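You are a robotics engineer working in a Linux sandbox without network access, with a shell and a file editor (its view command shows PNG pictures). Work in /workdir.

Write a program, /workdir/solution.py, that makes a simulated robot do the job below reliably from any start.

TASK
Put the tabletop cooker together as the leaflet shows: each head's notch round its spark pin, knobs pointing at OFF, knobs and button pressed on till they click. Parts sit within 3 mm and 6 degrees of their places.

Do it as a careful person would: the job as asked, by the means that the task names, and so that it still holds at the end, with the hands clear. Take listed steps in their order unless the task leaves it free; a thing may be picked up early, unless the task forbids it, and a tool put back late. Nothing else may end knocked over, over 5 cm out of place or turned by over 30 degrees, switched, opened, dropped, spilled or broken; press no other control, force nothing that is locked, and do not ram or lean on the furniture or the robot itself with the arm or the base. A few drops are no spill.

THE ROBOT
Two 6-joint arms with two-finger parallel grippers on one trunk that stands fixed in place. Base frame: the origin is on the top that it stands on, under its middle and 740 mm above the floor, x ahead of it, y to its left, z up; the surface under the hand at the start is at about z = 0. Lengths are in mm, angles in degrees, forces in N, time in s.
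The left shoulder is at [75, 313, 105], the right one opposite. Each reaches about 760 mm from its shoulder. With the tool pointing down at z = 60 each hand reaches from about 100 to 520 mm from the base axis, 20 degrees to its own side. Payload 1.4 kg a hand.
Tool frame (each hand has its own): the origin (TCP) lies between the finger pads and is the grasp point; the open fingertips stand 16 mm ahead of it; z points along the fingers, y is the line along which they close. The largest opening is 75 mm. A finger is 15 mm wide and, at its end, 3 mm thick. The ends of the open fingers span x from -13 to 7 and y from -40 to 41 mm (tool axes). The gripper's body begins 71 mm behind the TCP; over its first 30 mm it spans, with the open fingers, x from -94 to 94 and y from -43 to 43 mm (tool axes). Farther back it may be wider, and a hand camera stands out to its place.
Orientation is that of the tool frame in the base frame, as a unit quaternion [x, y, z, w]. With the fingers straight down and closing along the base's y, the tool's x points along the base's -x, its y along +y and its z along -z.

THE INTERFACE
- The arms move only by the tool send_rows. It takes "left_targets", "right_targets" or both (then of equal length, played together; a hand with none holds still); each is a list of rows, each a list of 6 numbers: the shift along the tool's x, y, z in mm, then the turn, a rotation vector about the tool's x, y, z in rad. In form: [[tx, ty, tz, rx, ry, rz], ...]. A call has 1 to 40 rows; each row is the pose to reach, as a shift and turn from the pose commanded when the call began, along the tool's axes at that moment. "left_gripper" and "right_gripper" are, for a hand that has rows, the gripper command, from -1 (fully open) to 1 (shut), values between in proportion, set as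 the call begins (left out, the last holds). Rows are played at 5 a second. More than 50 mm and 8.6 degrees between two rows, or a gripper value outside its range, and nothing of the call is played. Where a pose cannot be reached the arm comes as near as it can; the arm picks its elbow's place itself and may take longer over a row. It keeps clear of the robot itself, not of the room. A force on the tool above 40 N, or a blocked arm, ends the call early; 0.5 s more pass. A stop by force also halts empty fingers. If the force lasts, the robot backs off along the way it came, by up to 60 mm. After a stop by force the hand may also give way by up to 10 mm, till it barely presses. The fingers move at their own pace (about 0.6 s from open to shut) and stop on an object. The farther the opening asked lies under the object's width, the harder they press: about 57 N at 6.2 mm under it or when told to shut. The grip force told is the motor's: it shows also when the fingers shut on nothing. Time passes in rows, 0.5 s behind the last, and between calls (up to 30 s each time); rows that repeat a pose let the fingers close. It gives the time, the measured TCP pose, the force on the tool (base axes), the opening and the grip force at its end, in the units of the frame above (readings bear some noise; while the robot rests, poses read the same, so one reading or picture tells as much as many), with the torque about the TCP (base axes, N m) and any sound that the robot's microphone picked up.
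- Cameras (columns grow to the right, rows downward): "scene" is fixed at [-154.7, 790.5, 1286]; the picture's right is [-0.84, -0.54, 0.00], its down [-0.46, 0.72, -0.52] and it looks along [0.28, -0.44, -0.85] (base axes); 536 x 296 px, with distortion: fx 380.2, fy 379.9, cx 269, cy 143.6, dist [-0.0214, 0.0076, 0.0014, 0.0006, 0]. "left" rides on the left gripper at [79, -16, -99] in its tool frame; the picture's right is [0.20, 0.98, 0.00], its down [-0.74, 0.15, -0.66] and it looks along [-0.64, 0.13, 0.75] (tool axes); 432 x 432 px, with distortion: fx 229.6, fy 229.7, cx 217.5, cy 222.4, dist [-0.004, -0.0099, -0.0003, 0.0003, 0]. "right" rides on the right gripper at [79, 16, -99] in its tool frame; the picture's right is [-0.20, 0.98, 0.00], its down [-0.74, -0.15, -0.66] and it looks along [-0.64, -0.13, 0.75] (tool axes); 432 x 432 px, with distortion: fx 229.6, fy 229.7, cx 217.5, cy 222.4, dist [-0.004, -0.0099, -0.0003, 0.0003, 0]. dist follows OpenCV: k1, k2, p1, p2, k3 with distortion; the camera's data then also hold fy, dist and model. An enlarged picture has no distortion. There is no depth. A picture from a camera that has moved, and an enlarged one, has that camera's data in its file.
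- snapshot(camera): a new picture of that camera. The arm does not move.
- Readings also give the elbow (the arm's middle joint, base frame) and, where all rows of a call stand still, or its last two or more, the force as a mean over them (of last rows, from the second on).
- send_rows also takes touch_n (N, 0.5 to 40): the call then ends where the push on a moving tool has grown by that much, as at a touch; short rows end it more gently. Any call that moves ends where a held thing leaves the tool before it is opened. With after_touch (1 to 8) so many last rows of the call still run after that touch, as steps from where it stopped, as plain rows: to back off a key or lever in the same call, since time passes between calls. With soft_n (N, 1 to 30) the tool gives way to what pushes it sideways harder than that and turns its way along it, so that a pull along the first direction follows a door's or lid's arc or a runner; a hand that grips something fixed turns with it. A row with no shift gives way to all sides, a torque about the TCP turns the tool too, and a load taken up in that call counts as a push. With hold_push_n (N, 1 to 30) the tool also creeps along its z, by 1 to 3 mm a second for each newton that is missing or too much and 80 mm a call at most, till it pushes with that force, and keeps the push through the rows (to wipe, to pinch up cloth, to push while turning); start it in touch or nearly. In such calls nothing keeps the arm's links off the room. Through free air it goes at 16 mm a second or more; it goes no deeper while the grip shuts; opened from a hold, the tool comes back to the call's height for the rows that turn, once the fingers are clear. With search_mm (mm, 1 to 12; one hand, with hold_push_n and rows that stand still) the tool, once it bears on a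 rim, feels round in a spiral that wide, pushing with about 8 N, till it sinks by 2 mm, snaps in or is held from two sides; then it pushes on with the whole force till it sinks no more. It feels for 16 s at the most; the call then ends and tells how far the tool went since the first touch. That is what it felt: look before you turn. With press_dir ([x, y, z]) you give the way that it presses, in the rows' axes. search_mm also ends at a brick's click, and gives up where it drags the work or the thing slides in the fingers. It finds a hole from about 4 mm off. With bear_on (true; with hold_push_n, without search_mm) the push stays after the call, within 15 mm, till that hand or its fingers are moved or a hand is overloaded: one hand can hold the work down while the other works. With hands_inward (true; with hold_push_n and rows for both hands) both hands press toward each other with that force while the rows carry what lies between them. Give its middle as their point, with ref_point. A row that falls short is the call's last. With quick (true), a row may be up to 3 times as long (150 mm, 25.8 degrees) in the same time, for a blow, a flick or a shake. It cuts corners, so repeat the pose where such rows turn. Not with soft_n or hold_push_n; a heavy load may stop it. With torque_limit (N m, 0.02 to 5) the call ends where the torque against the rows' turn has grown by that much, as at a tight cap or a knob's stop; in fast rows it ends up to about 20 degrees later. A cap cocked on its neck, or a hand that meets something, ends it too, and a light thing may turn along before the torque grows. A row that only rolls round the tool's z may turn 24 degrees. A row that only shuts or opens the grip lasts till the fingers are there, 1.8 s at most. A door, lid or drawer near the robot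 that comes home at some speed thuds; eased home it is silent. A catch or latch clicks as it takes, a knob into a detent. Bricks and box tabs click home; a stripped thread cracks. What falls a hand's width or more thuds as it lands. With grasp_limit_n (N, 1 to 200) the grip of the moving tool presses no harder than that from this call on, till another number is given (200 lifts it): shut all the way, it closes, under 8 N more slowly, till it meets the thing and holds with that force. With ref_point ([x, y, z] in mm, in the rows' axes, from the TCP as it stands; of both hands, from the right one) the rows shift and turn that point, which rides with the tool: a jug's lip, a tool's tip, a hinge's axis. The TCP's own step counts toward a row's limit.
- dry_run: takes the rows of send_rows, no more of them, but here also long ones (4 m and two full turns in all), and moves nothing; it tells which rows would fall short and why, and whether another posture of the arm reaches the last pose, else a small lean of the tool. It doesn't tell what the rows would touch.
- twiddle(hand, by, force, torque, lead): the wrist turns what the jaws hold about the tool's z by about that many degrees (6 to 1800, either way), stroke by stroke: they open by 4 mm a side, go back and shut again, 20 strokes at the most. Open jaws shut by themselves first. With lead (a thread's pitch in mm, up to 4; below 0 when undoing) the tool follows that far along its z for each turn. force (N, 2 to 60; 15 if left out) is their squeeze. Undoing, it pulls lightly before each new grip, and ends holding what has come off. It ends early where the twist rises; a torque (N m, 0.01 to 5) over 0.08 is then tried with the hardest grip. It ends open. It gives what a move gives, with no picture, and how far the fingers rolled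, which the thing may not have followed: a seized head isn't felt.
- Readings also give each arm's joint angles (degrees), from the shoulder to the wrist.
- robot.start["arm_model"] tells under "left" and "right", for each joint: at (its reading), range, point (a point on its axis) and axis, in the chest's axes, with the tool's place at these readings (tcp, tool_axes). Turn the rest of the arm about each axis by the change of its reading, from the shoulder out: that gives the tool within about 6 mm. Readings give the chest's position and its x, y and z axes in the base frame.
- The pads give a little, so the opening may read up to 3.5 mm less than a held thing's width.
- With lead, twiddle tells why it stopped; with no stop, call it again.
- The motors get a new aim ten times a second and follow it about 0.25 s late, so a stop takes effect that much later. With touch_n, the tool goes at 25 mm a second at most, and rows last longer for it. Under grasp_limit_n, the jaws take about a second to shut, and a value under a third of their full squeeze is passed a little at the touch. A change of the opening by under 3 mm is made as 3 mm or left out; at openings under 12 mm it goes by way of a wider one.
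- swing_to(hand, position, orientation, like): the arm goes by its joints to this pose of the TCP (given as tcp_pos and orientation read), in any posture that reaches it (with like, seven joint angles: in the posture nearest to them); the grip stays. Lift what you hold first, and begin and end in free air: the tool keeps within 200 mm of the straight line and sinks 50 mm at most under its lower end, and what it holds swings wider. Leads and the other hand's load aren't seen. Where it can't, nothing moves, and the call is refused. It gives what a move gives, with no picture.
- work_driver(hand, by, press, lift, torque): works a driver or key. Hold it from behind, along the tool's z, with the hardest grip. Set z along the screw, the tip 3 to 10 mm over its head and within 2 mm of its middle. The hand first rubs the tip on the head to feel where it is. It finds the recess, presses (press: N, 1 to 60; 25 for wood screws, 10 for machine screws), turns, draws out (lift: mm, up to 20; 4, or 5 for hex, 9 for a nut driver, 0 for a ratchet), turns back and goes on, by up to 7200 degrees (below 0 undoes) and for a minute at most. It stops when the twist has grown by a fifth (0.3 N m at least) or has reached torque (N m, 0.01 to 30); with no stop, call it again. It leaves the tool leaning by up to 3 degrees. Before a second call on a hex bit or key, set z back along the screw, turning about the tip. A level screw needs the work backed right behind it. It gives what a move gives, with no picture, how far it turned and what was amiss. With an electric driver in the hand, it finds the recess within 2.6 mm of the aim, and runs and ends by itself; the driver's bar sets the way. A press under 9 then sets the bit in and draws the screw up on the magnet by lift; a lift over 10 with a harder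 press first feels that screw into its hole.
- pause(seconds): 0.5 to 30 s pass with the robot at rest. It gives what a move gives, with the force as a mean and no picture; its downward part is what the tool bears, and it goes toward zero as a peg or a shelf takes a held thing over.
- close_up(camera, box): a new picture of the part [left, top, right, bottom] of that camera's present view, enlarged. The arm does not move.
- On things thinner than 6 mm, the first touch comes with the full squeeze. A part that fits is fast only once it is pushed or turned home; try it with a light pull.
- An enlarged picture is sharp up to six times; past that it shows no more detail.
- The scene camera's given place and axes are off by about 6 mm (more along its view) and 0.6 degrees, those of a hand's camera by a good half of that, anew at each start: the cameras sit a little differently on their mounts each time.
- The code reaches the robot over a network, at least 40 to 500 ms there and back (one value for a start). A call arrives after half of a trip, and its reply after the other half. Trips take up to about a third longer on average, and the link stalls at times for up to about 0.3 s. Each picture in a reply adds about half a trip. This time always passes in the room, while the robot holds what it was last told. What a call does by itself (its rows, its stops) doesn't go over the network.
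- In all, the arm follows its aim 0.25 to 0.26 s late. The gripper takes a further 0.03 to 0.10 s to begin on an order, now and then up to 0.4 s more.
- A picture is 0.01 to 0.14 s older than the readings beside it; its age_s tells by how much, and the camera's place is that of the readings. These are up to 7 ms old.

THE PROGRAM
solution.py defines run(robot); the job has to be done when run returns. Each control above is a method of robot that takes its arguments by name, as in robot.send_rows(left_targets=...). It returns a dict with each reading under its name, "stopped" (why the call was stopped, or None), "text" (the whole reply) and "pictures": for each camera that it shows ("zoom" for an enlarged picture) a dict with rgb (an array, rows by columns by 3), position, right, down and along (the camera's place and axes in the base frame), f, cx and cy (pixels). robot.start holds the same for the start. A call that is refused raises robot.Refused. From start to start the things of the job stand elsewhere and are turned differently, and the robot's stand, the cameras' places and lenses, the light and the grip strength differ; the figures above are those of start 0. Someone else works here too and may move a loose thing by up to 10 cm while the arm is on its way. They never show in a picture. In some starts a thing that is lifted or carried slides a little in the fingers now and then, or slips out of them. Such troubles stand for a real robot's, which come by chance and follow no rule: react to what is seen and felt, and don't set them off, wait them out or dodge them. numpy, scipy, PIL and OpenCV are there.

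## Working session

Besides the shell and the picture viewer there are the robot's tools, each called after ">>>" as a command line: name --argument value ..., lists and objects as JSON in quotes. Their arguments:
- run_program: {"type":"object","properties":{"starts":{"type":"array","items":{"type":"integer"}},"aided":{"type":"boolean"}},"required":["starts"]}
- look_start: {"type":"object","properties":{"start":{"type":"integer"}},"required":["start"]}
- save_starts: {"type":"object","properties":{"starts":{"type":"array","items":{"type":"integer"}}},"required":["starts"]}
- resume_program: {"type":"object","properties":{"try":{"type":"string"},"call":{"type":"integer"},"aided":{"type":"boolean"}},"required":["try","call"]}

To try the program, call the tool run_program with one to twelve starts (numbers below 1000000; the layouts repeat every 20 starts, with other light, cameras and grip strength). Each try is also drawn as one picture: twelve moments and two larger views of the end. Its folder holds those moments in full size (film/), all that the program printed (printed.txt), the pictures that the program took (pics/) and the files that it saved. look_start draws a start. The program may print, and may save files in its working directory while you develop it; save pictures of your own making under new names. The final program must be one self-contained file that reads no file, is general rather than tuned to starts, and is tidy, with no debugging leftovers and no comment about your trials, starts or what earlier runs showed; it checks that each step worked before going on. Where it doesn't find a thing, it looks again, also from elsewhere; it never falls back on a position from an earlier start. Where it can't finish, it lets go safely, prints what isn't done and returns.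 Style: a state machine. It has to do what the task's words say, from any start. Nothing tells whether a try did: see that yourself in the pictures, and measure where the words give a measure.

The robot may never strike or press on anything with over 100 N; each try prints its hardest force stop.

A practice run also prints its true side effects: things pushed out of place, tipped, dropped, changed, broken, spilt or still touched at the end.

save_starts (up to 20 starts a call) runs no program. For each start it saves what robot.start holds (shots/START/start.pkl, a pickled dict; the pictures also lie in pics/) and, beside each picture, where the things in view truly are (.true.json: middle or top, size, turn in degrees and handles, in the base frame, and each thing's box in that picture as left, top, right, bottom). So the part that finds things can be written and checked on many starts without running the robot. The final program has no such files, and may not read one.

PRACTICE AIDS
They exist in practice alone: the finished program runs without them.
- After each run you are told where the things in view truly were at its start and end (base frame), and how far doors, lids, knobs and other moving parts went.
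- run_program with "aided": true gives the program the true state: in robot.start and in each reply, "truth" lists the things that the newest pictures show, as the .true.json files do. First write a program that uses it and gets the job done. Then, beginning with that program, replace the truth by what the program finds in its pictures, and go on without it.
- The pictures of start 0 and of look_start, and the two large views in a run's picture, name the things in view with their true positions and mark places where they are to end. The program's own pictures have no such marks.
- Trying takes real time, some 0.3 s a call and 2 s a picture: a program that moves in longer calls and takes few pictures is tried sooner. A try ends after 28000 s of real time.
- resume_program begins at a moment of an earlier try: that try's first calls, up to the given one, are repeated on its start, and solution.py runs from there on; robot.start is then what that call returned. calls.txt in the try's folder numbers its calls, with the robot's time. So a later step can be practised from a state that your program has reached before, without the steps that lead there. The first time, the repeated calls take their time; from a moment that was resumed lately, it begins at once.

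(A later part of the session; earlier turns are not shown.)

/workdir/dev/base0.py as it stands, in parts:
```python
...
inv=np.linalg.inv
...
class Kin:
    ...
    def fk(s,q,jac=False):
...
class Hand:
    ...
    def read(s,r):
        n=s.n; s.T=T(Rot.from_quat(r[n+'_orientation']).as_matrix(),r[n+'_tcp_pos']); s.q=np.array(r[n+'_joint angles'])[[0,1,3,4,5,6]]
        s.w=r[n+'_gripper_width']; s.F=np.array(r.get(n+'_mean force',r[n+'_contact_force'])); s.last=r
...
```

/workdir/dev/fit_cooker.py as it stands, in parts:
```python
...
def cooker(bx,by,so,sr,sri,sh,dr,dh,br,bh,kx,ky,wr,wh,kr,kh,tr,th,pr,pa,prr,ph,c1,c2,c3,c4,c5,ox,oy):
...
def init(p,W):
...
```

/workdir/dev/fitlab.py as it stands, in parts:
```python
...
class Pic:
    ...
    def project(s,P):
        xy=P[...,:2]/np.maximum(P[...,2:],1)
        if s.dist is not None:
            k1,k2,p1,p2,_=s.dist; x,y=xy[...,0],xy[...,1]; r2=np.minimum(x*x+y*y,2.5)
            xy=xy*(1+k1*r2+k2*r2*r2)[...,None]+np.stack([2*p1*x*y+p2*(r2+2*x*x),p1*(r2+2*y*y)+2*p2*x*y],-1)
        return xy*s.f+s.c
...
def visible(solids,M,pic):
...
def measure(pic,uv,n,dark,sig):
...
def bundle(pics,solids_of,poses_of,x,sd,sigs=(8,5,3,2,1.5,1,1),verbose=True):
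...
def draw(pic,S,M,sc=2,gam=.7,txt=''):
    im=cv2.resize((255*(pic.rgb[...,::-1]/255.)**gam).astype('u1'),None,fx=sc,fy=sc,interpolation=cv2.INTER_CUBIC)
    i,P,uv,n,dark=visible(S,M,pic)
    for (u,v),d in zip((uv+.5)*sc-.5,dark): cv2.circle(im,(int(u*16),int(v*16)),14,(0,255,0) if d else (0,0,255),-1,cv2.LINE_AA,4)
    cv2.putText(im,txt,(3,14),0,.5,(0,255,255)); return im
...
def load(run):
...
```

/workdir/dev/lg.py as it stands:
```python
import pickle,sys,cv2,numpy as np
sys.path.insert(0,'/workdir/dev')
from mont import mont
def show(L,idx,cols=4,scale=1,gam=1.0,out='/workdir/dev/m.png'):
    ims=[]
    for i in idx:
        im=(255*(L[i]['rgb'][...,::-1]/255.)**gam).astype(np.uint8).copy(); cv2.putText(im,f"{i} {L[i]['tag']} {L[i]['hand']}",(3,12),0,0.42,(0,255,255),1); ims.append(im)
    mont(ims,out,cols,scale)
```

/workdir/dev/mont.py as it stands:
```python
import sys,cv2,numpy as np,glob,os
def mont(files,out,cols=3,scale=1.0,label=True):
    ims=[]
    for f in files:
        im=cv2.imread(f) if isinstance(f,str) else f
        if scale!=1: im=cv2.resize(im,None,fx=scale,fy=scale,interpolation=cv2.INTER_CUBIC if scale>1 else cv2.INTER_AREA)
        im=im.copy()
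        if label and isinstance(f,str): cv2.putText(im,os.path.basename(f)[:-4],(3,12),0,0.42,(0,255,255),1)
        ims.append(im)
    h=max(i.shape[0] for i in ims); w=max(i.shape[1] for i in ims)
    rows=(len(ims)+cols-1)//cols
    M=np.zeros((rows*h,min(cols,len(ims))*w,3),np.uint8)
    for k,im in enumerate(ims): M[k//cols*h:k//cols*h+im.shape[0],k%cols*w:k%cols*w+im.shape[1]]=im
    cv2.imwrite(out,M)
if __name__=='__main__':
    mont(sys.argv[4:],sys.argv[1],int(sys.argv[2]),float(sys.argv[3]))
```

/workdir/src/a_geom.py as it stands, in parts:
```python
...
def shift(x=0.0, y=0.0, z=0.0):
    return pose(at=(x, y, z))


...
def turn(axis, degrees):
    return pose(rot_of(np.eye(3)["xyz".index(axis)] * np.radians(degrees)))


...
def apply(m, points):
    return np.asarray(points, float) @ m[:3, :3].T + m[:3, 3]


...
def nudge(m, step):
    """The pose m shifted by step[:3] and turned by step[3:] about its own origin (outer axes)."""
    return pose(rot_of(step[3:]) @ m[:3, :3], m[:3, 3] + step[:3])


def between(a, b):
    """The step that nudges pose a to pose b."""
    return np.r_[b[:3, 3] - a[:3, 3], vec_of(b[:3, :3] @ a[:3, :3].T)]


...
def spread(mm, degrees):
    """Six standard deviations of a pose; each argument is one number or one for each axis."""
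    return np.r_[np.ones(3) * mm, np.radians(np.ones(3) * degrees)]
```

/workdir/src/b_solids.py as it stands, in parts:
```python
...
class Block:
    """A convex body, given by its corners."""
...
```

>>> run_program --starts '[19,2]' --aided true

```text
start 19: the program ran to its end; ended at 226 s after 287 calls; force stops 0; side effects: none; picture: runs/005_start19/film.png
truly, at the start (base frame, mm): tabletop cooker middle [358.0, -20.0, 41.0], turned -90.0 degrees; drip ring middle [241.0, 410.0, 15.0], turned -120.0 degrees; burner head middle [413.0, 212.0, 20.0], turned -115.0 degrees; flame ring middle [320.0, 183.0, 17.0], turned 1.0 degrees; burner lid middle [208.0, 207.0, 14.0], turned 57.0 degrees; pan support middle [463.0, 398.0, 28.0], turned -111.0 degrees; drip ring middle [216.0, -372.0, 16.0], turned -81.0 degrees; burner head middle [413.0, -252.0, 20.0], turned -65.0 degrees; flame ring middle [322.0, -348.0, 17.0], turned 107.0 degrees; burner lid middle [310.0, -226.0, 16.0], turned -162.0 degrees; pan support middle [460.0, -371.0, 33.0], turned -4.0 degrees; cooker knob middle [498.0, 236.0, 24.0], turned 137.0 degrees; cooker knob middle [493.0, -252.0, 24.0], turned -90.0 degrees; spark button middle [361.0, 275.0, 19.0], turned -90.0 degrees; drying board middle [373.0, 295.0, 5.0], turned -90.0 degrees; drying board middle [373.0, -335.0, 5.0], turned -90.0 degrees
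truly, at the end (base frame, mm): tabletop cooker middle [358.0, -20.0, 41.0], turned -90.0 degrees; drip ring middle [241.0, 410.0, 15.0], turned -120.0 degrees; burner head middle [413.0, 212.0, 20.0], turned -115.0 degrees; flame ring middle [320.0, 183.0, 17.0], turned 1.0 degrees; burner lid middle [208.0, 207.0, 14.0], turned 57.0 degrees; pan support middle [463.0, 398.0, 28.0], turned -111.0 degrees; drip ring middle [216.0, -372.0, 16.0], turned -81.0 degrees; burner head middle [413.0, -252.0, 20.0], turned -65.0 degrees; flame ring middle [322.0, -348.0, 17.0], turned 107.0 degrees; burner lid middle [310.0, -226.0, 16.0], turned -162.0 degrees; pan support middle [460.0, -371.0, 33.0], turned -4.0 degrees; cooker knob middle [498.0, 236.0, 24.0], turned 137.0 degrees; cooker knob middle [493.0, -252.0, 24.0], turned -90.0 degrees; drying board middle [373.0, 295.0, 5.0], turned -90.0 degrees; drying board middle [373.0, -335.0, 5.0], turned -90.0 degrees; cooker leaflet middle [643.0, -20.0, 133.0], turned -90.0 degrees
08] [ 0.45 -0.03 -0.17] [-0.7  0.3 -1.1]
left [0. 9. 0.] [-1.76  9.05  1.06] [ 0.36  0.01 -0.05] [-0.3  0.8 -1.5]
left [0. 8. 0.] [-1.78  8.92  0.85] [ 0.36  0.01 -0.05] [-1.2  1.1 -0.5]
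left [0. 7. 0.] [-1.83  8.2   0.76] [ 0.45 -0.15  0.08] [0.  1.4 0.1]
left [0. 6. 0.] [-1.78  7.92  0.74] [ 0.45 -0.15  0.08] [-0.7  1.3 -0.7]
left [0. 5. 0.] [-1.6   6.5   0.99] [ 0.45 -0.15  0.08] [-0.8  1.3  0.1]
left [0. 0. 0.] [-1.15  1.3   0.21] [ 0.67 -0.22  0.06] [-1.3  0.9 -0.6]
left [0. 0. 1.] [-1.48  1.09  0.51] [ 0.67 -0.22  0.06] [ 4.4 -2.7  2.5]
left [0. 0. 2.] [-1.48  1.14  0.82] [ 0.67 -0.22  0.06] [-0.3 -0.1  0.8]
left [0. 0. 3.] [-2.08  0.79  1.39] [ 0.67 -0.22  0.06] [ 0.1 -0.3 -0.3]
left [0. 0. 4.] [-1.47  0.97  2.68] [ 0.67 -0.22  0.06] [ 5.5 -4.2  3.4]
left [0. 0. 5.] [-1.48  0.78  3.61] [ 0.72 -0.1   0.16] [ 1.5 -0.8  2.1]
left [ 0.  0. 10.] [-1.65  0.78  8.53] [ 0.59 -0.07  0.07] [0.  0.3 1.1]
left [0. 0. 9.] [-1.2   0.63  8.72] [ 0.59 -0.07  0.07] [ 0.4 -0.1  1.5]
left [0. 0. 8.] [-1.21  0.49  8.61] [0.63 0.04 0.06] [-0.3  1.  -0.3]
left [0. 0. 7.] [-0.91  0.48  8.33] [0.63 0.04 0.06] [-1.2  2.3 -2.1]
left [0. 0. 6.] [-0.99  0.54  8.35] [0.63 0.04 0.06] [-1.2  0.9 -1.9]
left [0. 0. 5.] [-0.99  0.37  7.41] [0.63 0.04 0.06] [-1.1  3.  -3.8]
left [0. 0. 0.] [-0.84  0.82  3.54] [0.55 0.18 0.07] [-0.2  0.8 -0.9]
left dither [ 0.75 -0.79  3.84] [-1.21  0.08  1.45] [-1.04 -0.21  1.92]
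left dither [-0.12 -2.42 -1.67] [-0.64  1.07  2.99] [-1.16 -0.44  0.02]
left dither [ 7.19  8.9  -6.39] [-2.16 -0.51  2.01] [-0.52 -0.35  1.57]
left dither [-15.42  -9.42   4.47] [-0.39  0.78  0.12] [-0.79 -0.15  0.22]
left dither [-6.36  2.43 -7.72] [ 0.02 -1.17  0.12] [-0.92 -0.06  0.69]
left dither [ 9.56 -1.95  5.58] [-1.11  1.06  1.5 ] [-0.41 -0.26  1.51]
left dither [6.86 9.52 1.13] [-0.81 -0.94  2.02] [-1.02 -0.13  0.94]
left dither [  5.73 -10.25   2.88] [-0.14 -0.11  2.12] [-0.5   0.24  1.28]
right dither [ 0.75 -0.79  3.84] [-1.72 -0.26 -2.33] [-0.12 -0.47  0.14]
right dither [-0.12 -2.42 -1.67] [0.07 0.43 1.7 ] [-0.32 -0.91  0.89]
right dither [ 7.19  8.9  -6.39] [-2.02 -1.24  2.08] [ 0.1  -0.55  1.5 ]
right dither [-15.42  -9.42   4.47] [ 0.27 -0.63 -0.18] [-0.06 -0.42  1.46]
right dither [-6.36  2.43 -7.72] [-0.1  -1.4   0.04] [-0.15 -0.51  1.71]
right dither [ 9.56 -1.95  5.58] [ 0.09 -0.17  2.06] [ 0.43 -0.83  1.56]
right dither [6.86 9.52 1.13] [-0.67 -1.38  2.22] [ 0.25 -0.58  1.23]
right dither [  5.73 -10.25   2.88] [-0.11 -0.52  1.93] [ 0.25 -0.65  0.59]

start 2: the program ran to its end; ended at 214 s after 284 calls; force stops 0; side effects: none; picture: runs/005_start2/film.png
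truly, at the start (base frame, mm): tabletop cooker middle [381.0, 87.0, 41.0], turned -88.0 degrees; drip ring middle [234.0, 459.0, 16.0], turned -90.0 degrees; burner head middle [413.0, 312.0, 20.0], turned -115.0 degrees; flame ring middle [333.0, 312.0, 17.0], turned -90.0 degrees; burner lid middle [253.0, 312.0, 16.0], turned -90.0 degrees; pan support middle [438.0, 442.0, 33.0], turned -173.0 degrees; drip ring middle [204.0, -339.0, 16.0], turned 53.0 degrees; burner head middle [380.0, -163.0, 20.0], turned -69.0 degrees; flame ring middle [358.0, -279.0, 17.0], turned -4.0 degrees; burner lid middle [220.0, -152.0, 16.0], turned -94.0 degrees; pan support middle [457.0, -323.0, 28.0], turned -92.0 degrees; cooker knob middle [557.0, 393.0, 14.0], turned -86.0 degrees; cooker knob middle [459.0, -169.0, 24.0], turned -94.0 degrees; spark button middle [325.0, 471.0, 19.0], turned -38.0 degrees; drying board middle [334.0, -243.0, 5.0], turned -94.0 degrees; drying board middle [373.0, 395.0, 5.0], turned -90.0 degrees
truly, at the end (base frame, mm): tabletop cooker middle [381.0, 87.0, 41.0], turned -88.0 degrees; drip ring middle [234.0, 459.0, 16.0], turned -90.0 degrees; burner head middle [413.0, 312.0, 20.0], turned -115.0 degrees; flame ring middle [333.0, 312.0, 17.0], turned -90.0 degrees; burner lid middle [253.0, 312.0, 16.0], turned -90.0 degrees; pan support middle [438.0, 442.0, 33.0], turned -173.0 degrees; drip ring middle [204.0, -339.0, 16.0], turned 53.0 degrees; burner head middle [380.0, -163.0, 20.0], turned -69.0 degrees; flame ring middle [358.0, -279.0, 17.0], turned -4.0 degrees; burner lid middle [220.0, -152.0, 16.0], turned -94.0 degrees; pan support middle [457.0, -323.0, 28.0], turned -92.0 degrees; cooker knob middle [557.0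, 393.0, 14.0], turned -86.0 degrees; cooker knob middle [459.0, -169.0, 24.0], turned -94.0 degrees; spark button middle [325.0, 471.0, 19.0], turned -38.0 degrees; drying board middle [334.0, -243.0, 5.0], turned -94.0 degrees; drying board middle [373.0, 395.0, 5.0], turned -90.0 degrees
.16] [-2.1  0.5 -1. ]
left [ 0. 10.  0.] [ 0.09 11.29  0.09] [-0.  0. -0.] [-4.9  1.7 -2.7]
left [0. 9. 0.] [-0.2  10.1  -0.14] [ 0.02 -0.01  0.14] [ 2.9 -0.3  1.3]
left [0. 8. 0.] [-0.28  9.94 -0.02] [0.07 0.1  0.25] [-2.3  0.7 -1.3]
left [0. 7. 0.] [-0.45  9.47  0.13] [ 0.02 -0.01  0.14] [-0.7  0.6  0.2]
left [0. 6. 0.] [-0.58  8.58  0.17] [ 0.02 -0.01  0.14] [ 0.  -0.3  0.2]
left [0. 5. 0.] [-0.49  7.75 -0.07] [0.16 0.06 0.12] [-0.9  1.8  0.2]
left [0. 0. 0.] [-1.2   2.88  0.02] [0.16 0.06 0.12] [ 2.9 -1.3  1.8]
left [0. 0. 1.] [-0.8   1.82  1.05] [0.3  0.15 0.07] [ 1.5 -0.3  1.6]
left [0. 0. 2.] [-0.72  2.1   1.54] [0.3  0.15 0.07] [-0.4 -1.2  0.7]
left [0. 0. 3.] [-0.11  1.93  2.83] [ 0.32  0.26 -0.04] [ 2.4 -0.7  3.2]
left [0. 0. 4.] [-0.35  1.96  2.79] [ 0.28  0.15 -0.04] [ 4.6 -1.7  2.5]
left [0. 0. 5.] [-1.22  1.65  3.23] [ 0.24 -0.08  0.11] [ 0.8 -0.2  1. ]
left [ 0.  0. 10.] [-0.12  1.62  7.81] [0.27 0.03 0.11] [-0.1 -0.6  1.1]
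left [0. 0. 9.] [-0.09  1.92  7.59] [0.27 0.03 0.11] [ 0.3  0.1 -0.7]
left [0. 0. 8.] [-0.09  1.92  7.59] [0.27 0.03 0.11] [-0.1  0.7  0.1]
left [0. 0. 7.] [0.15 1.97 7.42] [0.3  0.14 0.1 ] [-1.  -0.4 -0.9]
left [0. 0. 6.] [0.27 2.22 7.18] [0.27 0.03 0.11] [-0.7  0.8 -0.6]
left [0. 0. 5.] [0.37 1.91 6.53] [0.3  0.14 0.1 ] [-1.5  0.8 -0.9]
left [0. 0. 0.] [1.29 2.26 2.45] [0.4  0.48 0.06] [-3.5  2.2 -2.4]
left dither [ 0.75 -0.79  3.84] [-0.8   2.33 -0.2 ] [0.55 2.03 0.47]
left dither [-0.12 -2.42 -1.67] [1.22 2.2  1.78] [0.57 1.26 0.92]
left dither [ 7.19  8.9  -6.39] [-1.82  0.9   0.95] [-0.01  1.39  0.25]
left dither [-15.42  -9.42   4.47] [ 0.73  1.35 -0.57] [0.64 1.08 0.29]
left dither [-6.36  2.43 -7.72] [ 0.4   1.32 -1.08] [0.18 1.78 0.64]
left dither [ 9.56 -1.95  5.58] [-0.04  1.71  0.4 ] [0.58 0.98 1.37]
left dither [6.86 9.52 1.13] [0.18 0.74 0.79] [ 0.05  1.99 -0.21]
left dither [  5.73 -10.25   2.88] [0.49 2.08 0.09] [ 0.26  1.33 -0.16]
right dither [ 0.75 -0.79  3.84] [-0.87  0.79 -2.88] [-0.55 -0.33  0.45]
right dither [-0.12 -2.42 -1.67] [-0.69  0.26  1.79] [-0.76 -0.93  0.67]
right dither [ 7.19  8.9  -6.39] [-1.02 -2.61  2.08] [-0.66 -0.32  0.21]
right dither [-15.42  -9.42   4.47] [-0.58 -0.27 -1.46] [0.   0.18 0.97]
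right dither [-6.36  2.43 -7.72] [ 1.   -1.31  0.81] [ 0.96 -1.09  2.17]
right dither [ 9.56 -1.95  5.58] [-0.65 -0.11  2.23] [-1.52 -0.33  0.8 ]
right dither [6.86 9.52 1.13] [-1.03 -1.73  2.85] [-1.15 -0.56  1.33]
right dither [  5.73 -10.25   2.88] [-0.49  0.13  2.36] [-1.16  0.12 -0.15]
```

```bash
cd /workdir; python3 -c "
import sys; sys.path.insert(0,'dev')
from lg import *
L=pickle.load(open('runs/005_start19/log.pkl','rb'))
z=lambda t:[i for i,p in enumerate(L) if p['f']>240 and p['tag']==t]
print(z('pan support'),z('finger'),z('other'),z('cooker knob'))
show(L,z('pan support')[-4:]+z('other')+z('cooker knob')[-1:]+[z('finger')[k] for k in (0,2,4,8)],4,1,0.6)
"
```

```text
[17, 19, 21, 23, 112, 114, 116, 118] [33, 35, 37, 39, 41, 128, 130, 132, 134, 136] [155, 157, 159] [25, 27, 29, 31, 120, 122, 124, 126]
```

View /workdir/dev/m.png

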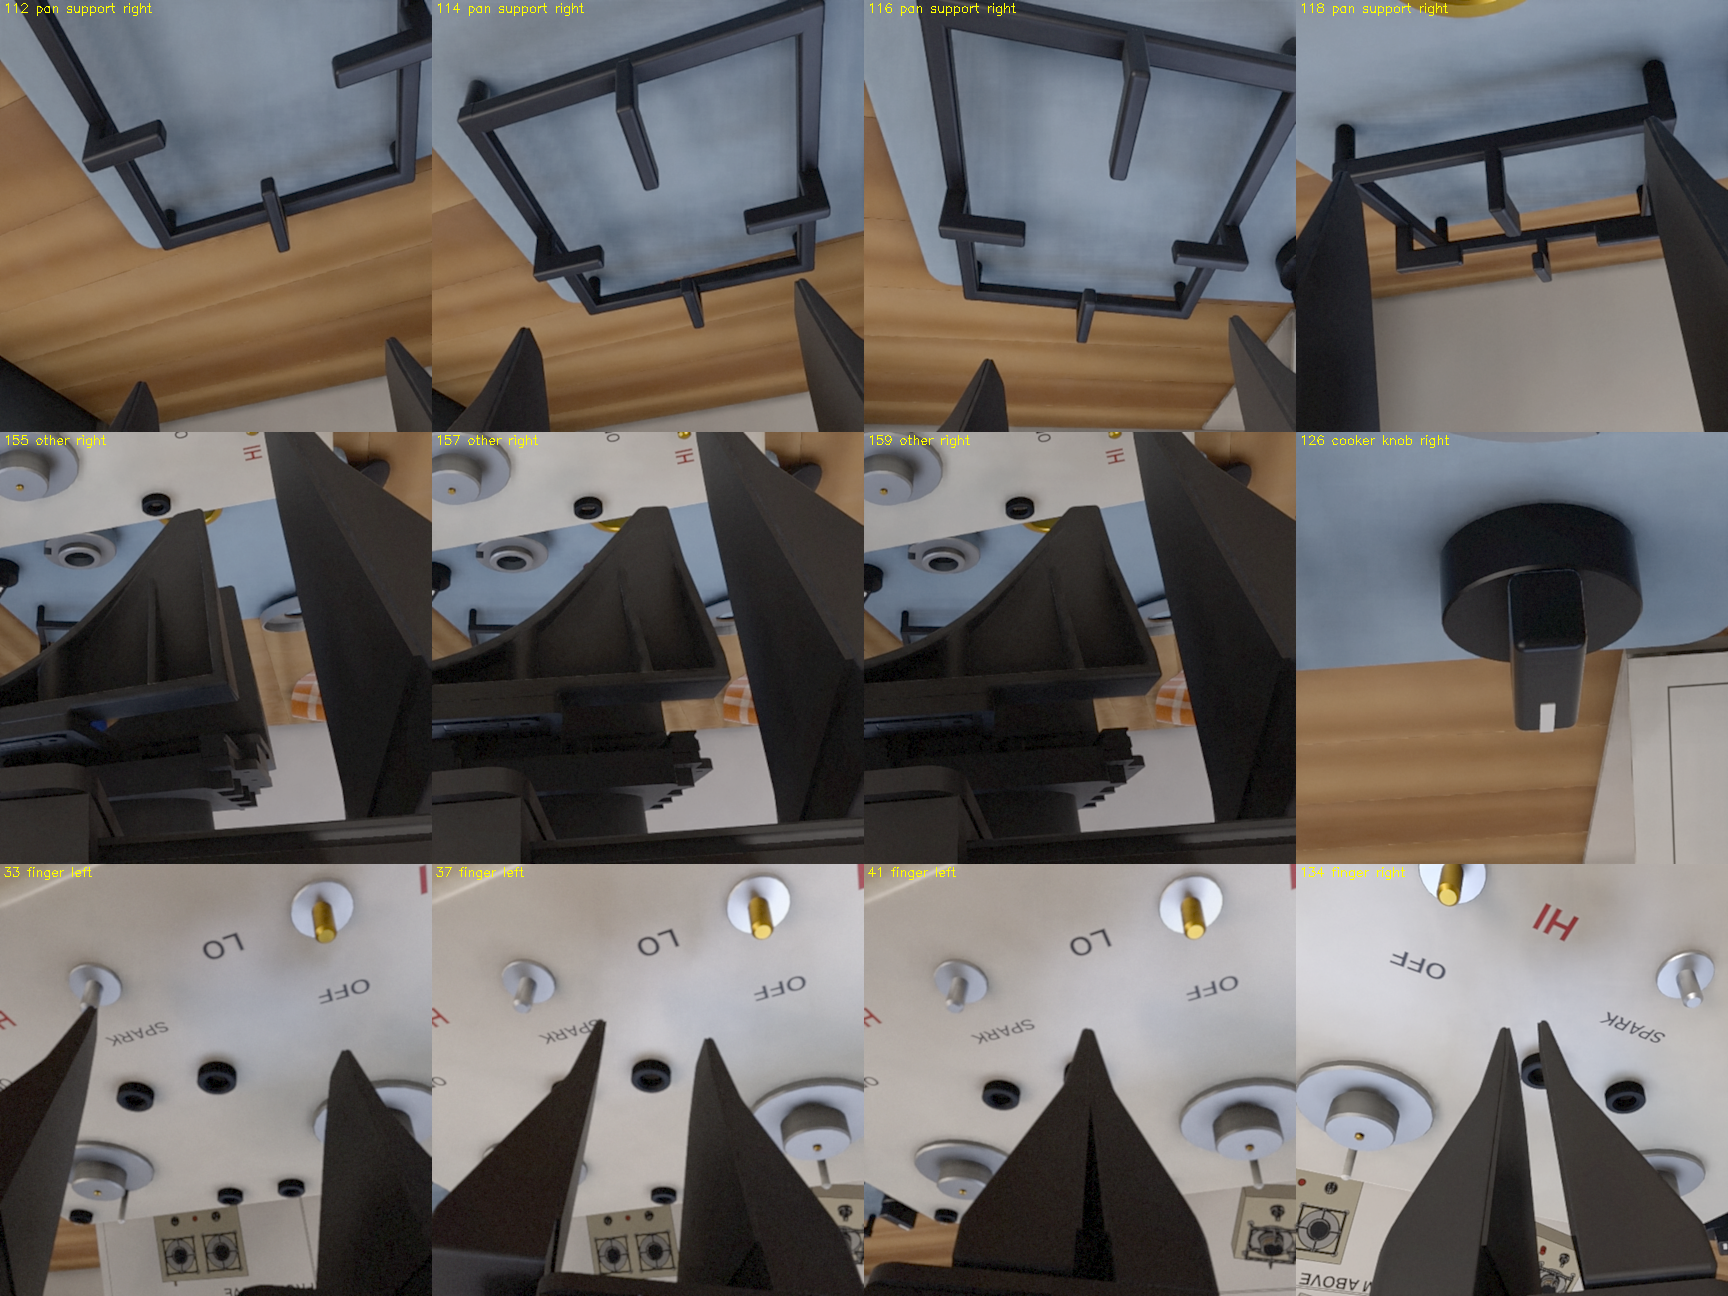

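```bash
cd /workdir/dev; export OMP_NUM_THREADS=1; grep -h -E "STOP|skip" ../runs/005*/printed.txt | cut -c1-300; cat > an2.py <<'E'
from fit_cooker import *
x,_,_=pickle.load(open('ck.pkl','rb')); S=cooker(*x)
for run,W in(('005_start19',shift(350,-20,55)),):
    last=None
    for p in load(run):
        if p.d['tag']!='hyst': continue
        if last!=p.d['hand']: M=init(p,W); first=None
        else: M=inv(p.C)@Wr
        last=p.d['hand']
        y,e,sc=bundle([p],lambda x:S,lambda x:[nudge(M,x)],np.zeros(6),spread(8,3),(5,4,3,2,1.5,1,1,1),False); M=nudge(M,y); Wr=p.C@M
        T=p.d['T']; Tt=W@inv(Wr)@T; d=between(T,Tt)
        if first is None: first=(T,d)
        R=T[:3,:3].T
        print(last[0],'read',(R@(T[:3,3]-first[0][:3,3])).round(1),'err',(R@(d-first[1])[:3]),np.degrees(R@d[3:]),'%.2f'%sc[0])
E
python3 an2.py
```

```text
skip [586.49 398.52 150.  ] 10.598772354161705 22 0 -99
l read [0. 0. 0.] err [0. 0. 0.] [-0.52 -2.84 -0.64] 0.70
l read [-0.1  0.1 -0.2] err [ 1.03 -0.76 -0.56] [-0.93 -3.14 -0.45] 0.82
l read [1.  0.1 0.6] err [ 1.11 -0.66 -0.4 ] [-0.8  -3.09 -0.52] 0.83
l read [ 1.9 -0.   1.6] err [ 1.04 -0.55 -0.46] [-0.78 -3.16 -0.5 ] 0.84
l read [2.9 0.4 1.3] err [ 0.93 -0.5  -0.74] [-0.8  -3.17 -0.51] 0.84
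l read [3.8 0.2 1.5] err [ 0.97 -0.39 -0.48] [-0.78 -3.13 -0.49] 0.82
l read [8.8 0.7 1.7] err [ 0.78  0.11 -0.53] [-0.82 -3.19 -0.55] 0.82
l read [8.8 0.8 1.8] err [ 0.79 -0.17 -0.57] [-0.82 -3.17 -0.54] 0.83
l read [8.1 0.8 1.3] err [ 0.8  -0.18 -0.65] [-0.77 -3.17 -0.52] 0.83
l read [7.8 0.8 1. ] err [ 1.03 -0.14 -0.58] [-0.8  -3.17 -0.52] 0.84
l read [ 5.4  0.7 -0.3] err [ 1.03 -0.25 -0.55] [-0.79 -3.2  -0.53] 0.84
l read [3.8 0.1 0.1] err [ 0.95 -0.21 -0.58] [-0.76 -3.19 -0.53] 0.84
l read [-0.6  0.3  0.6] err [ 1.06 -0.68 -0.42] [-0.76 -3.13 -0.5 ] 0.81
l read [-0.6  0.7  0.6] err [ 1.09 -0.69 -0.53] [-0.78 -3.15 -0.49] 0.83
l read [-0.7  1.6  0.5] err [ 0.97 -0.66 -0.62] [-0.82 -3.13 -0.49] 0.82
l read [-1.2  2.6  0.6] err [ 0.95 -0.8  -0.57] [-0.79 -3.16 -0.5 ] 0.82
l read [-1.4  3.1  0.7] err [ 0.95 -0.83 -0.58] [-0.81 -3.13 -0.48] 0.82
l read [-1.2  4.6  0.7] err [ 0.99 -0.63 -0.7 ] [-0.83 -3.12 -0.48] 0.83
l read [-1.9  9.6  1. ] err [ 0.73 -0.55 -0.87] [-0.94 -3.16 -0.49] 0.83
l read [-1.8  9.1  1. ] err [ 0.68  0.07 -0.89] [-0.93 -3.12 -0.55] 0.83
l read [-1.8  8.9  0.8] err [ 0.66  0.39 -0.68] [-0.88 -3.11 -0.59] 0.84
l read [-1.8  8.2  0.7] err [ 0.6   0.92 -0.72] [-0.97 -3.14 -0.68] 0.83
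l read [-1.8  7.9  0.7] err [ 0.56  1.09 -0.73] [-0.98 -3.17 -0.71] 0.82
l read [-1.6  6.5  0.9] err [ 0.74  1.11 -0.69] [-0.94 -3.13 -0.7 ] 0.79
l read [-1.1  1.3  0.2] err [ 0.69  1.09 -0.59] [-0.8  -3.11 -0.7 ] 0.82
l read [-1.5  1.1  0.5] err [ 0.58  1.06 -0.62] [-0.84 -3.06 -0.71] 0.82
l read [-1.5  1.2  0.8] err [ 0.66  1.14 -0.69] [-0.81 -3.1  -0.7 ] 0.82
l read [-2.1  0.8  1.4] err [ 0.82  1.05 -0.73] [-0.85 -3.1  -0.7 ] 0.81
l read [-1.5  1.   2.7] err [ 0.39  1.05 -1.04] [-0.81 -3.09 -0.69] 0.82
l read [-1.5  0.8  3.6] err [ 0.7   1.29 -0.75] [-0.88 -3.07 -0.73] 0.81
l read [-1.6  0.9  8.5] err [ 0.58  0.99 -0.68] [-0.91 -3.16 -0.72] 0.84
l read [-1.2  0.7  8.7] err [ 0.55  1.13 -0.7 ] [-0.92 -3.13 -0.72] 0.84
l read [-1.2  0.6  8.6] err [ 0.48  1.24 -0.61] [-0.9  -3.16 -0.73] 0.84
l read [-0.9  0.6  8.3] err [ 0.75  1.02 -0.49] [-0.94 -3.13 -0.74] 0.85
l read [-1.   0.6  8.3] err [ 0.75  1.03 -0.5 ] [-0.93 -3.13 -0.73] 0.85
l read [-1.   0.5  7.4] err [0.9  1.21 0.31] [-0.87 -3.14 -0.71] 0.84
l read [-0.8  0.9  3.5] err [ 0.6   1.14 -0.39] [-0.86 -3.11 -0.71] 0.82
l read [-0.5 -0.7  5.3] err [ 0.66  1.52 -0.63] [-0.84 -3.12 -0.75] 0.80
l read [-0.3 -1.   5.8] err [ 1.01 -0.18 -0.45] [-0.78 -3.18 -0.6 ] 0.81
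l read [-0.  -2.1  5.2] err [ 0.76  0.93 -0.27] [-0.88 -3.11 -0.71] 0.83
l read [-0.5 -3.6  2.2] err [ 0.88  0.28 -0.42] [-0.78 -3.08 -0.67] 0.83
l read [ 5.7  5.2 -2.2] err [ 1.1  -0.6  -0.49] [-0.77 -3.14 -0.48] 0.81
l read [ 7.3  5.3 -2.7] err [ 0.65  0.6  -0.47] [-0.8  -3.13 -0.56] 0.82
l read [-8.  -3.   0.4] err [ 0.76  0.95 -0.48] [-0.79 -3.13 -0.69] 0.81
l read [-8.4 -3.9  0.5] err [ 1.09  0.08 -0.67] [-0.77 -3.13 -0.6 ] 0.81
l read [-13.9  -2.6  -7.3] err [ 1.19 -1.09 -0.82] [-0.77 -3.17 -0.49] 0.82
l read [-14.9  -1.5  -6.8] err [ 0.83 -0.48 -0.62] [-0.8  -3.   -0.59] 0.84
l read [-5.5 -2.2 -0.4] err [ 0.24  1.5  -0.76] [-0.88 -3.06 -0.77] 0.81
l read [-4.8 -3.5 -0.4] err [ 0.64  0.32 -0.69] [-0.76 -3.16 -0.69] 0.83
l read [1.6 5.3 1.2] err [ 0.92 -0.45 -0.38] [-0.83 -3.11 -0.48] 0.83
l read [1.5 6.1 0.1] err [ 0.74  0.49 -0.78] [-0.84 -3.06 -0.57] 0.83
l read [ 8.  -4.   4.3] err [ 0.7   0.79 -0.42] [-0.8  -3.16 -0.7 ] 0.83
l read [ 7.7 -3.7  3.4] err [ 1.12 -0.01 -0.41] [-0.73 -3.15 -0.61] 0.82
r read [0. 0. 0.] err [0. 0. 0.] [ 2.37 -0.98 -2.8 ] 0.86
r read [-1.  -1.   1.5] err [ 0.15 -0.39  0.13] [ 2.35 -0.96 -2.8 ] 0.89
r read [ 0.6 -1.3  4. ] err [ 0.12 -1.37  0.33] [ 2.35 -0.89 -2.65] 0.88
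r read [ 0.7 -2.8  3.9] err [0.14 0.03 0.38] [ 2.35 -0.91 -2.77] 0.88
r read [ 0.3 -4.2  3. ] err [ 0.25 -0.64  0.53] [ 2.32 -0.93 -2.75] 0.87
r read [ 5.8  4.5 -2.1] err [-0.   -1.46  0.75] [ 2.4  -0.89 -2.58] 0.88
r read [ 8.   5.1 -2.6] err [-0.07 -0.32  0.59] [ 2.4  -0.95 -2.76] 0.89
r read [-7.4 -4.3  0. ] err [ 0.15 -0.01  0.05] [ 2.4  -0.95 -2.79] 0.88
r read [-7.7 -4.2  1.6] err [-0.07 -0.52  0.39] [ 2.34 -0.91 -2.74] 0.87
r read [-14.   -2.7  -7.5] err [-0.37 -1.8   0.21] [ 2.37 -0.87 -2.57] 0.88
r read [-14.1  -1.8  -5.9] err [0.13 0.08 0.56] [ 2.36 -0.88 -2.77] 0.86
r read [-4.3 -3.4  0.1] err [0.06 0.14 0.47] [ 2.37 -0.86 -2.78] 0.88
r read [-4.  -4.1 -0.4] err [ 0.01 -0.25  0.49] [ 2.36 -0.88 -2.75] 0.88
r read [1.8 4.9 1.5] err [-0.21 -1.39  0.82] [ 2.33 -0.88 -2.61] 0.89
r read [2.7 5.7 0.5] err [ 0.03 -0.36  0.71] [ 2.38 -0.93 -2.79] 0.87
r read [ 8.  -4.6  4.1] err [-0.03 -0.57  0.54] [ 2.42 -0.94 -2.74] 0.88
r read [ 8.4 -4.7  2.7] err [-0.06 -1.    0.42] [ 2.36 -0.9  -2.68] 0.88
```

```bash
cd /workdir/dev; export OMP_NUM_THREADS=1; cat > an3.py <<'E'
from fitlab import *
from base0 import Kin
from scipy.optimize import least_squares
x,Ms,info=pickle.load(open('ck.pkl','rb'))
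W={'004_start4':shift(350,130,55),'004_start1':shift(336,76,55)@turn('z',-2)}
for run in W:
    k=Kin(pickle.load(open(f'../shots/{run[-1]}/start.pkl','rb'))['arm_model']['left'],np.array([0,0,105.]))
    D=[(M,T,q,C) for M,(r,h,T,q,C) in zip(Ms,info) if r==run and h=='left']
    print('fk vs reading',np.array([between(k.fk(q),T)*[1,1,1,57,57,57] for M,T,q,C in D]).std(0),np.array([between(k.fk(q),T)*[1,1,1,57,57,57] for M,T,q,C in D]).mean(0))
    print('mount',np.mean([inv(T)@C for M,T,q,C in D],0).round(4).tolist(), np.std([(inv(T)@C)[:3,3] for M,T,q,C in D],0))
    def res(x,pr=True):
        o=[]
        for M,T,q,C in D:
            _,J=k.fk(q,True); Tt=nudge(T,J@np.radians(x[:6])); Ct=Tt@nudge(inv(T)@C,np.r_[x[6:9],np.radians(x[9:12])])
            Wc=nudge(W[run],np.r_[x[12:15],0,0,np.radians(x[15])])
            o.append(between(Tt,Wc@inv(M)@inv(Ct)@Tt)*[1,1,1,57.3,57.3,57.3])
        o=np.array(o)
        return np.r_[(o/[.7,.7,.5,.15,.15,.15]).ravel(),x/np.r_[1,1,1,2,2,3,3,3,3,.3,.3,.3,.5,.5,5,.3]] if pr else o
    r=least_squares(res,np.zeros(16),loss='soft_l1'); print(r.x); print(res(r.x,False))
E
python3 an3.py
```

```text
fk vs reading [0.22 0.15 0.2  0.04 0.08 0.06] [ 0.07 -0.01  0.11  0.01 -0.01  0.02]
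mount [[0.2024, -0.7382, -0.6435, 78.4753], [0.9793, 0.1536, 0.1318, -16.553], [0.0015, -0.6568, 0.754, -99.5304], [0.0, 0.0, 0.0, 1.0]] [0.35 0.31 0.18]
[ 0.75 -0.32  0.39 -1.77  0.81 -2.99  2.86 -2.96  1.39 -0.14 -0.1   0.06  0.68 -0.12  3.1  -0.26]
[[ 0.21  0.73 -0.21 -0.09 -0.08  0.08]
 [-0.18 -0.53 -0.34 -0.03  0.06 -0.13]
 [-0.03 -0.33 -0.14 -0.01  0.63 -0.29]
 [ 0.23  0.91 -0.18  0.18 -0.33  0.13]
 [-0.    0.13 -0.   -0.07 -0.22  0.16]
 [ 0.11  0.4  -0.28  0.24 -0.15  0.08]
 [ 0.07 -0.63 -0.61  0.1   0.23  0.11]
 [-0.7  -0.6  -0.62  0.08 -0.36 -0.2 ]
 [-0.29 -0.38  1.03 -0.06  0.13 -0.11]
 [-0.7   0.06  0.22 -0.01 -0.53 -0.11]
 [-0.55 -0.51  0.51  0.08 -0.15 -0.2 ]
 [ 2.28  0.76  1.42 -0.81  3.14  0.26]
 [-0.16  0.73  0.38 -0.08  0.06  0.17]]
fk vs reading [0.21 0.24 0.17 0.05 0.06 0.06] [0.06 0.09 0.01 0.01 0.01 0.  ]
mount [[0.2038, -0.7371, -0.6444, 78.4934], [0.979, 0.1532, 0.1344, -15.8701], [-0.0003, -0.6582, 0.7528, -99.5865], [0.0, 0.0, 0.0, 1.0]] [0.36 0.43 0.14]
[ 0.7  -0.42  0.78 -1.81  0.94  0.22 -4.24 -1.29  1.    0.04  0.19  0.04  0.01  0.2   2.45 -0.64]
[[ 0.64  0.22  1.04  0.14  0.5   0.37]
 [-0.19  0.05  0.11 -0.09  0.69 -0.08]
 [ 0.32  1.19 -0.35  0.01 -0.16  0.1 ]
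 [-0.24  0.14 -0.48 -0.07 -0.28  0.14]
 [-0.09  0.38 -0.9   0.16 -0.28  0.1 ]
 [ 0.56 -1.22  0.42  0.76  0.98 -0.03]
 [-0.87 -0.51 -1.29  0.07 -0.14 -0.15]
 [-0.57 -0.27  0.69 -0.09  0.19 -0.09]
 [-0.48  0.17 -0.43 -0.09 -0.37 -0.16]
 [-0.79 -0.4   0.31  0.06 -0.07 -0.19]
 [ 0.59 -0.14  1.62  0.15  1.75  0.63]
 [ 0.29  0.43 -0.49 -0.1   0.09  0.28]
 [ 0.66 -0.66  0.17 -0.15 -0.3  -0.13]]
```

```bash
cd /workdir/dev; export OMP_NUM_THREADS=1; cat > fit_finger.py <<'E'
from fitlab import *
# sections: z_hi_side, xhi, yin, yout | z_lo_side, xlo, yin, yout
v0=np.array([[16,4,0,1.5, 16,-6,0,1.5],[-5,6.5,0,6, -5,-20,0,6],[-55,12,2,25, -55,-70,2,25]],float)
def fingers(v,w):
    v=np.reshape(v,(-1,8)); S=[]
    for s in(1,-1):
        sec=[[(x,s*(y+w/2),z) for z,x,a,b in r.reshape(2,4) for y in(a,b)] for r in v]
        for a,b in zip(sec,sec[1:]): S.append(Block(a+b,1.5,True))
    return S
from scipy.optimize import least_squares
pics=[];grp=[]
for gi,run in enumerate(('005_start19','005_start2')):
    for p in load(run):
        if p.d['tag']=='finger' and p.dist is None and p.d['w']>3: p.mask=None; pics.append(p); grp.append(2*gi+(p.d['hand']=='right'))
def sil(v,p,m):
    M=inv(nudge(inv(p.d['T'])@p.C,np.r_[m,0,0,0])); v=np.reshape(v,(-1,8)); out=[]
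    for s in(1,-1):
        sec=[[(x,s*(y+p.d['w']/2),z) for z,x,a,b in r.reshape(2,4) for y in(a,b)] for r in v]
        for a,b in zip(sec,sec[1:]): out.append(ConvexHull(p.project(apply(M,a+b))).equations)
    return out,M
pts=[]
for p in pics:
    g=cv2.resize(p.tone.mean(2),None,fx=3,fy=3,interpolation=cv2.INTER_CUBIC); hi=cv2.dilate(g,np.ones((19,19))); lo=cv2.erode(g,np.ones((19,19)))
    m=np.where(hi-lo>35,g<(hi+lo)/2,g<75).astype('u1'); n,lab=cv2.connectedComponents(m); keep=np.isin(lab,[k for k in np.unique(lab[-5]) if k])
    c=np.vstack(cv2.findContours(keep.astype('u1'),cv2.RETR_EXTERNAL,cv2.CHAIN_APPROX_NONE)[0])[::6,0]; c=c[(c[:,1]<330*3)&(c[:,0]>5)&(c[:,0]<1290)]; pts.append((c+.5)/3-.5)
def res(x):
    o=[]
    for p,g,c in zip(pics,grp,pts):
        E,_=sil(x[:24],p,x[24+3*g:27+3*g]); o.append((np.min([(c@e[:,:2].T+e[:,2]).max(1) for e in E],0)+.17)*np.where(c[:,1]<210,2,1))
    sd=np.r_[np.array([[.01,3,.3,1,1,3,.3,1],[5,3,.5,2,5,5,.5,2],[.1,5,2,5,.1,10,2,5]]).ravel(),np.ones(12)*3]
    return np.r_[np.concatenate(o),(x-np.r_[v0.ravel(),np.zeros(12)])/sd]
x=np.r_[v0.ravel(),np.zeros(12)]
for f in(10,3,1,.5): x=least_squares(res,x,loss='cauchy',f_scale=f,max_nfev=25).x
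print(x[:24].reshape(3,8)); print(x[24:].reshape(4,3),x[24:].reshape(4,3).mean(0)); print(np.median(abs(res(x))))
mont([draw(pics[i],fingers(x[:24],pics[i].d['w']),sil(x[:24],pics[i],x[24+3*grp[i]:27+3*grp[i]])[1])[200:700] for i in(0,2,5,11)],'m.png',2)
E
python3 fit_finger.py
```

```text
[[ 16.77   5.12   0.51   4.59  14.06  -4.18   1.97   1.57]
 [-21.73  19.87   1.85   1.85 -10.86 -34.81   0.18   0.18]
 [-50.12  -7.25  13.87  34.43 -55.14 -68.91  -0.47  24.57]]
[[  3.07  -0.68  -6.05]
 [  2.2   -3.79  -3.36]
 [  2.82   2.94  -0.97]
 [  8.42   0.91 -11.41]] [ 4.13 -0.16 -5.45]
5.074686044823153
```

View /workdir/dev/m.png

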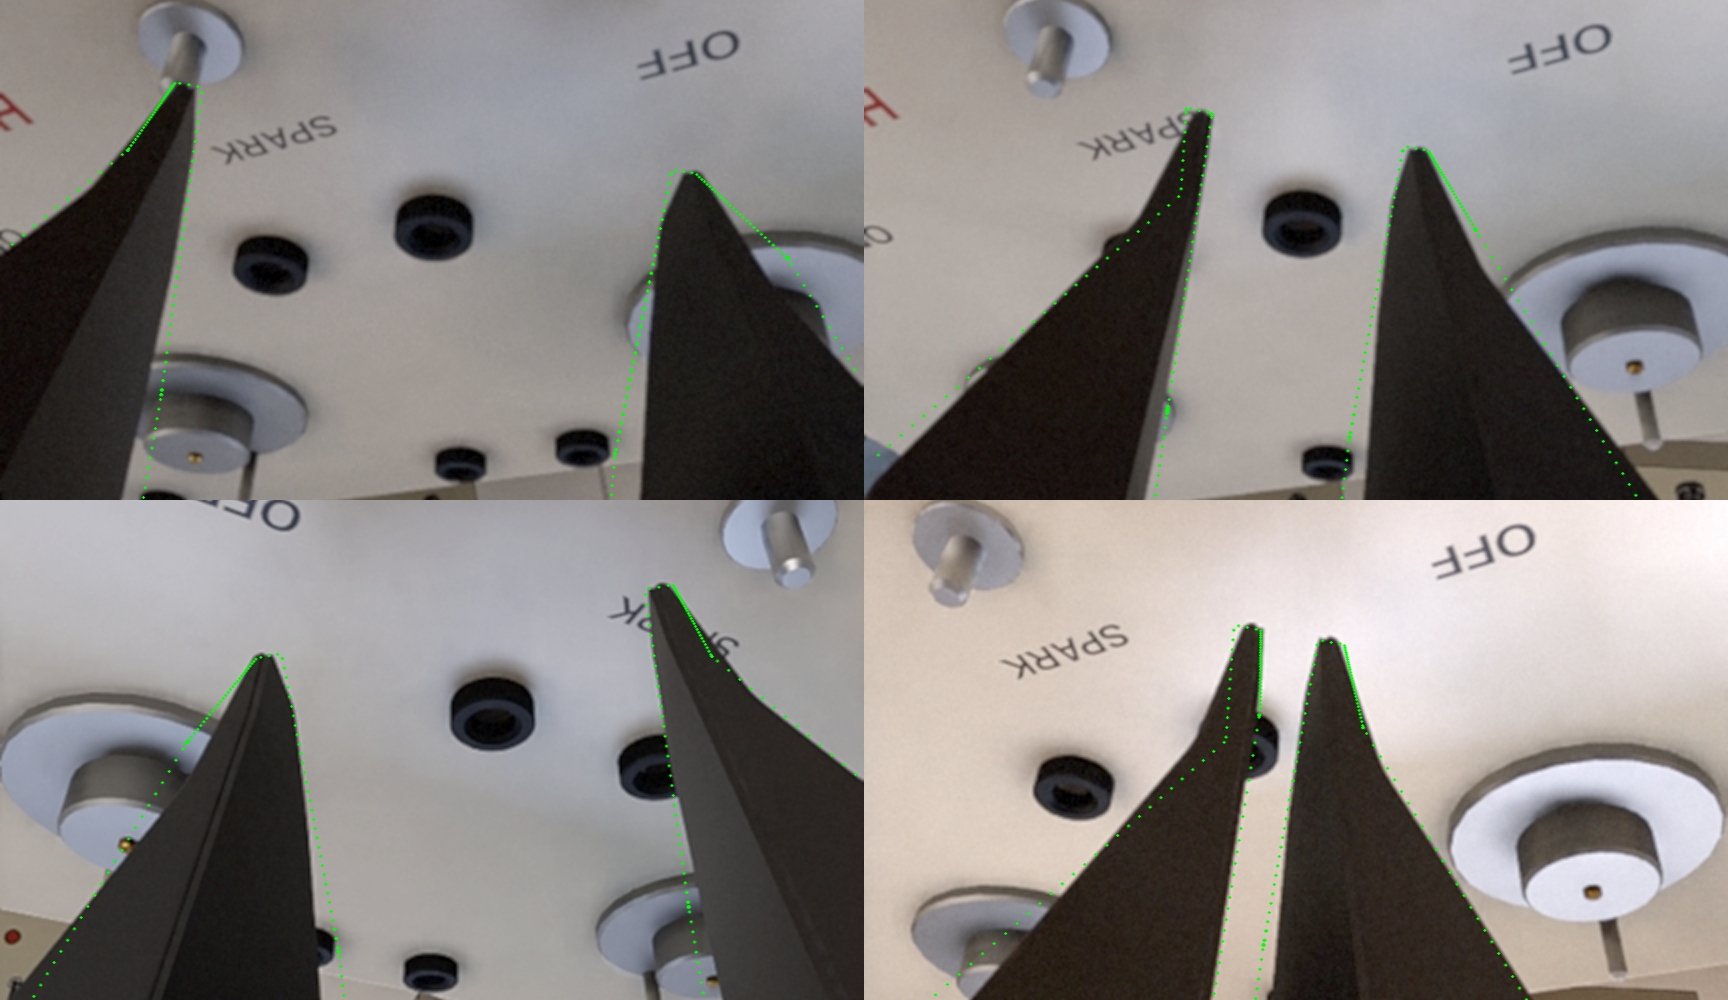

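```bash
cd /workdir/dev; export OMP_NUM_THREADS=1; python3 - <<'E'
s=open('fit_finger.py').read()
a=s.index("pts=[]")
s=s[:a]+'''
def po(x): return [inv(nudge(inv(p.d['T'])@p.C,np.r_[x[24+3*g:27+3*g],0,0,0])) for p,g in zip(pics,grp)]
x=np.r_[v0.ravel(),np.zeros(12)]
for g in range(4):
    data=[]
    for p,gg,M in zip(pics,grp,po(x)):
        if gg==g:
            i,P,uv,n,dark=visible(fingers(v0,p.d['w']),M,p); k=P[:,2]>0; im=cv2.GaussianBlur(p.tone.mean(2),(0,0),2.5)
            data.append((p,P[k],n[k],cv2.Sobel(im,-1,1,0),cv2.Sobel(im,-1,0,1)))
    def sc(m):
        t=0
        for p,P,n,gx,gy in data:
            uv=p.project(apply(inv(nudge(inv(p.d['T'])@p.C,np.r_[m,0,0,0])),P)).round().astype(int); t+=(gx[uv[:,1],uv[:,0]]*n[:,0]+gy[uv[:,1],uv[:,0]]*n[:,1]).sum()
        return t
    x[24+3*g:27+3*g]=max(itertools.product(np.arange(-8,8.1,1),repeat=3),key=sc)
print(x[24:].reshape(4,3))
sd=np.r_[np.array([[.01,3,.3,1,1,3,.3,1],[5,3,.5,2,5,5,.5,2],[.1,5,2,5,.1,10,2,5]]).ravel(),np.ones(12)*3]
for sig in(12,12,8,8,5,3,2,1.5,1,1):
    pts=[]
    for p,M in zip(pics,po(x)):
        i,P,uv,n,dark=visible(fingers(x[:24],p.d['w']),M,p); off,w=measure(p,uv,n,dark,sig); k=(w>.9)&(uv[:,1]<370); pts.append((uv+n*off[:,None])[k])
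    def res(x):
        o=[]
        for p,g,c in zip(pics,grp,pts):
            E,_=sil(x[:24],p,x[24+3*g:27+3*g]); o.append(np.min([(c@e[:,:2].T+e[:,2]).max(1) for e in E],0)*np.where(c[:,1]<210,2,1)/sig)
        return np.r_[np.concatenate(o),(x-np.r_[v0.ravel(),np.zeros(12)])/sd]
    w=1/np.sqrt(1+res(x)**2); w[-36:]=1
    x=least_squares(lambda x:res(x)*w,x,max_nfev=4).x; print(sig,np.median(abs(res(x)))*sig)
print(x[:24].reshape(3,8)); print(x[24:].reshape(4,3),x[24:].reshape(4,3).mean(0))
pickle.dump(x,open('fing.pkl','wb'))
mont([draw(pics[i],fingers(x[:24],pics[i].d['w']),po(x)[i])[200:700] for i in(0,2,5,11)],'m.png',2)
'''
s=s.replace("[-5,6.5,0,6, -5,-20,0,6],[-55,12,2,25, -55,-70,2,25]","[-3,6,0,6, -3,-16,0,5],[-55,9,2,28, -55,-60,2,20]")
open('fit_finger.py','w').write(s)
E
python3 fit_finger.py
```

```text
[[-2.  0.  0.]
 [-3. -4.  1.]
 [-2.  3.  3.]
 [ 3.  0. -6.]]
12 0.8652433159283532
12 0.6855564498157776
8 0.5352853481612527
8 0.5142495279817325
5 0.4796409385617437
3 0.43447096500557336
2 0.41435518963353957
1.5 0.4032286760115795
1 0.39354985284411725
1 0.39010204434086404
[[ 16.     5.12   0.12   2.92  16.11  -5.61   0.15   1.5 ]
 [-11.28   5.38   0.61   7.65   1.75 -18.05   0.1    5.  ]
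 [-55.     6.13   3.74  25.47 -55.   -67.12   3.14  29.34]]
[[-0.7  -0.51 -1.06]
 [-1.77 -3.99  1.67]
 [-1.16  3.17  3.94]
 [ 5.15  0.71 -7.16]] [ 0.38 -0.15 -0.65]
```

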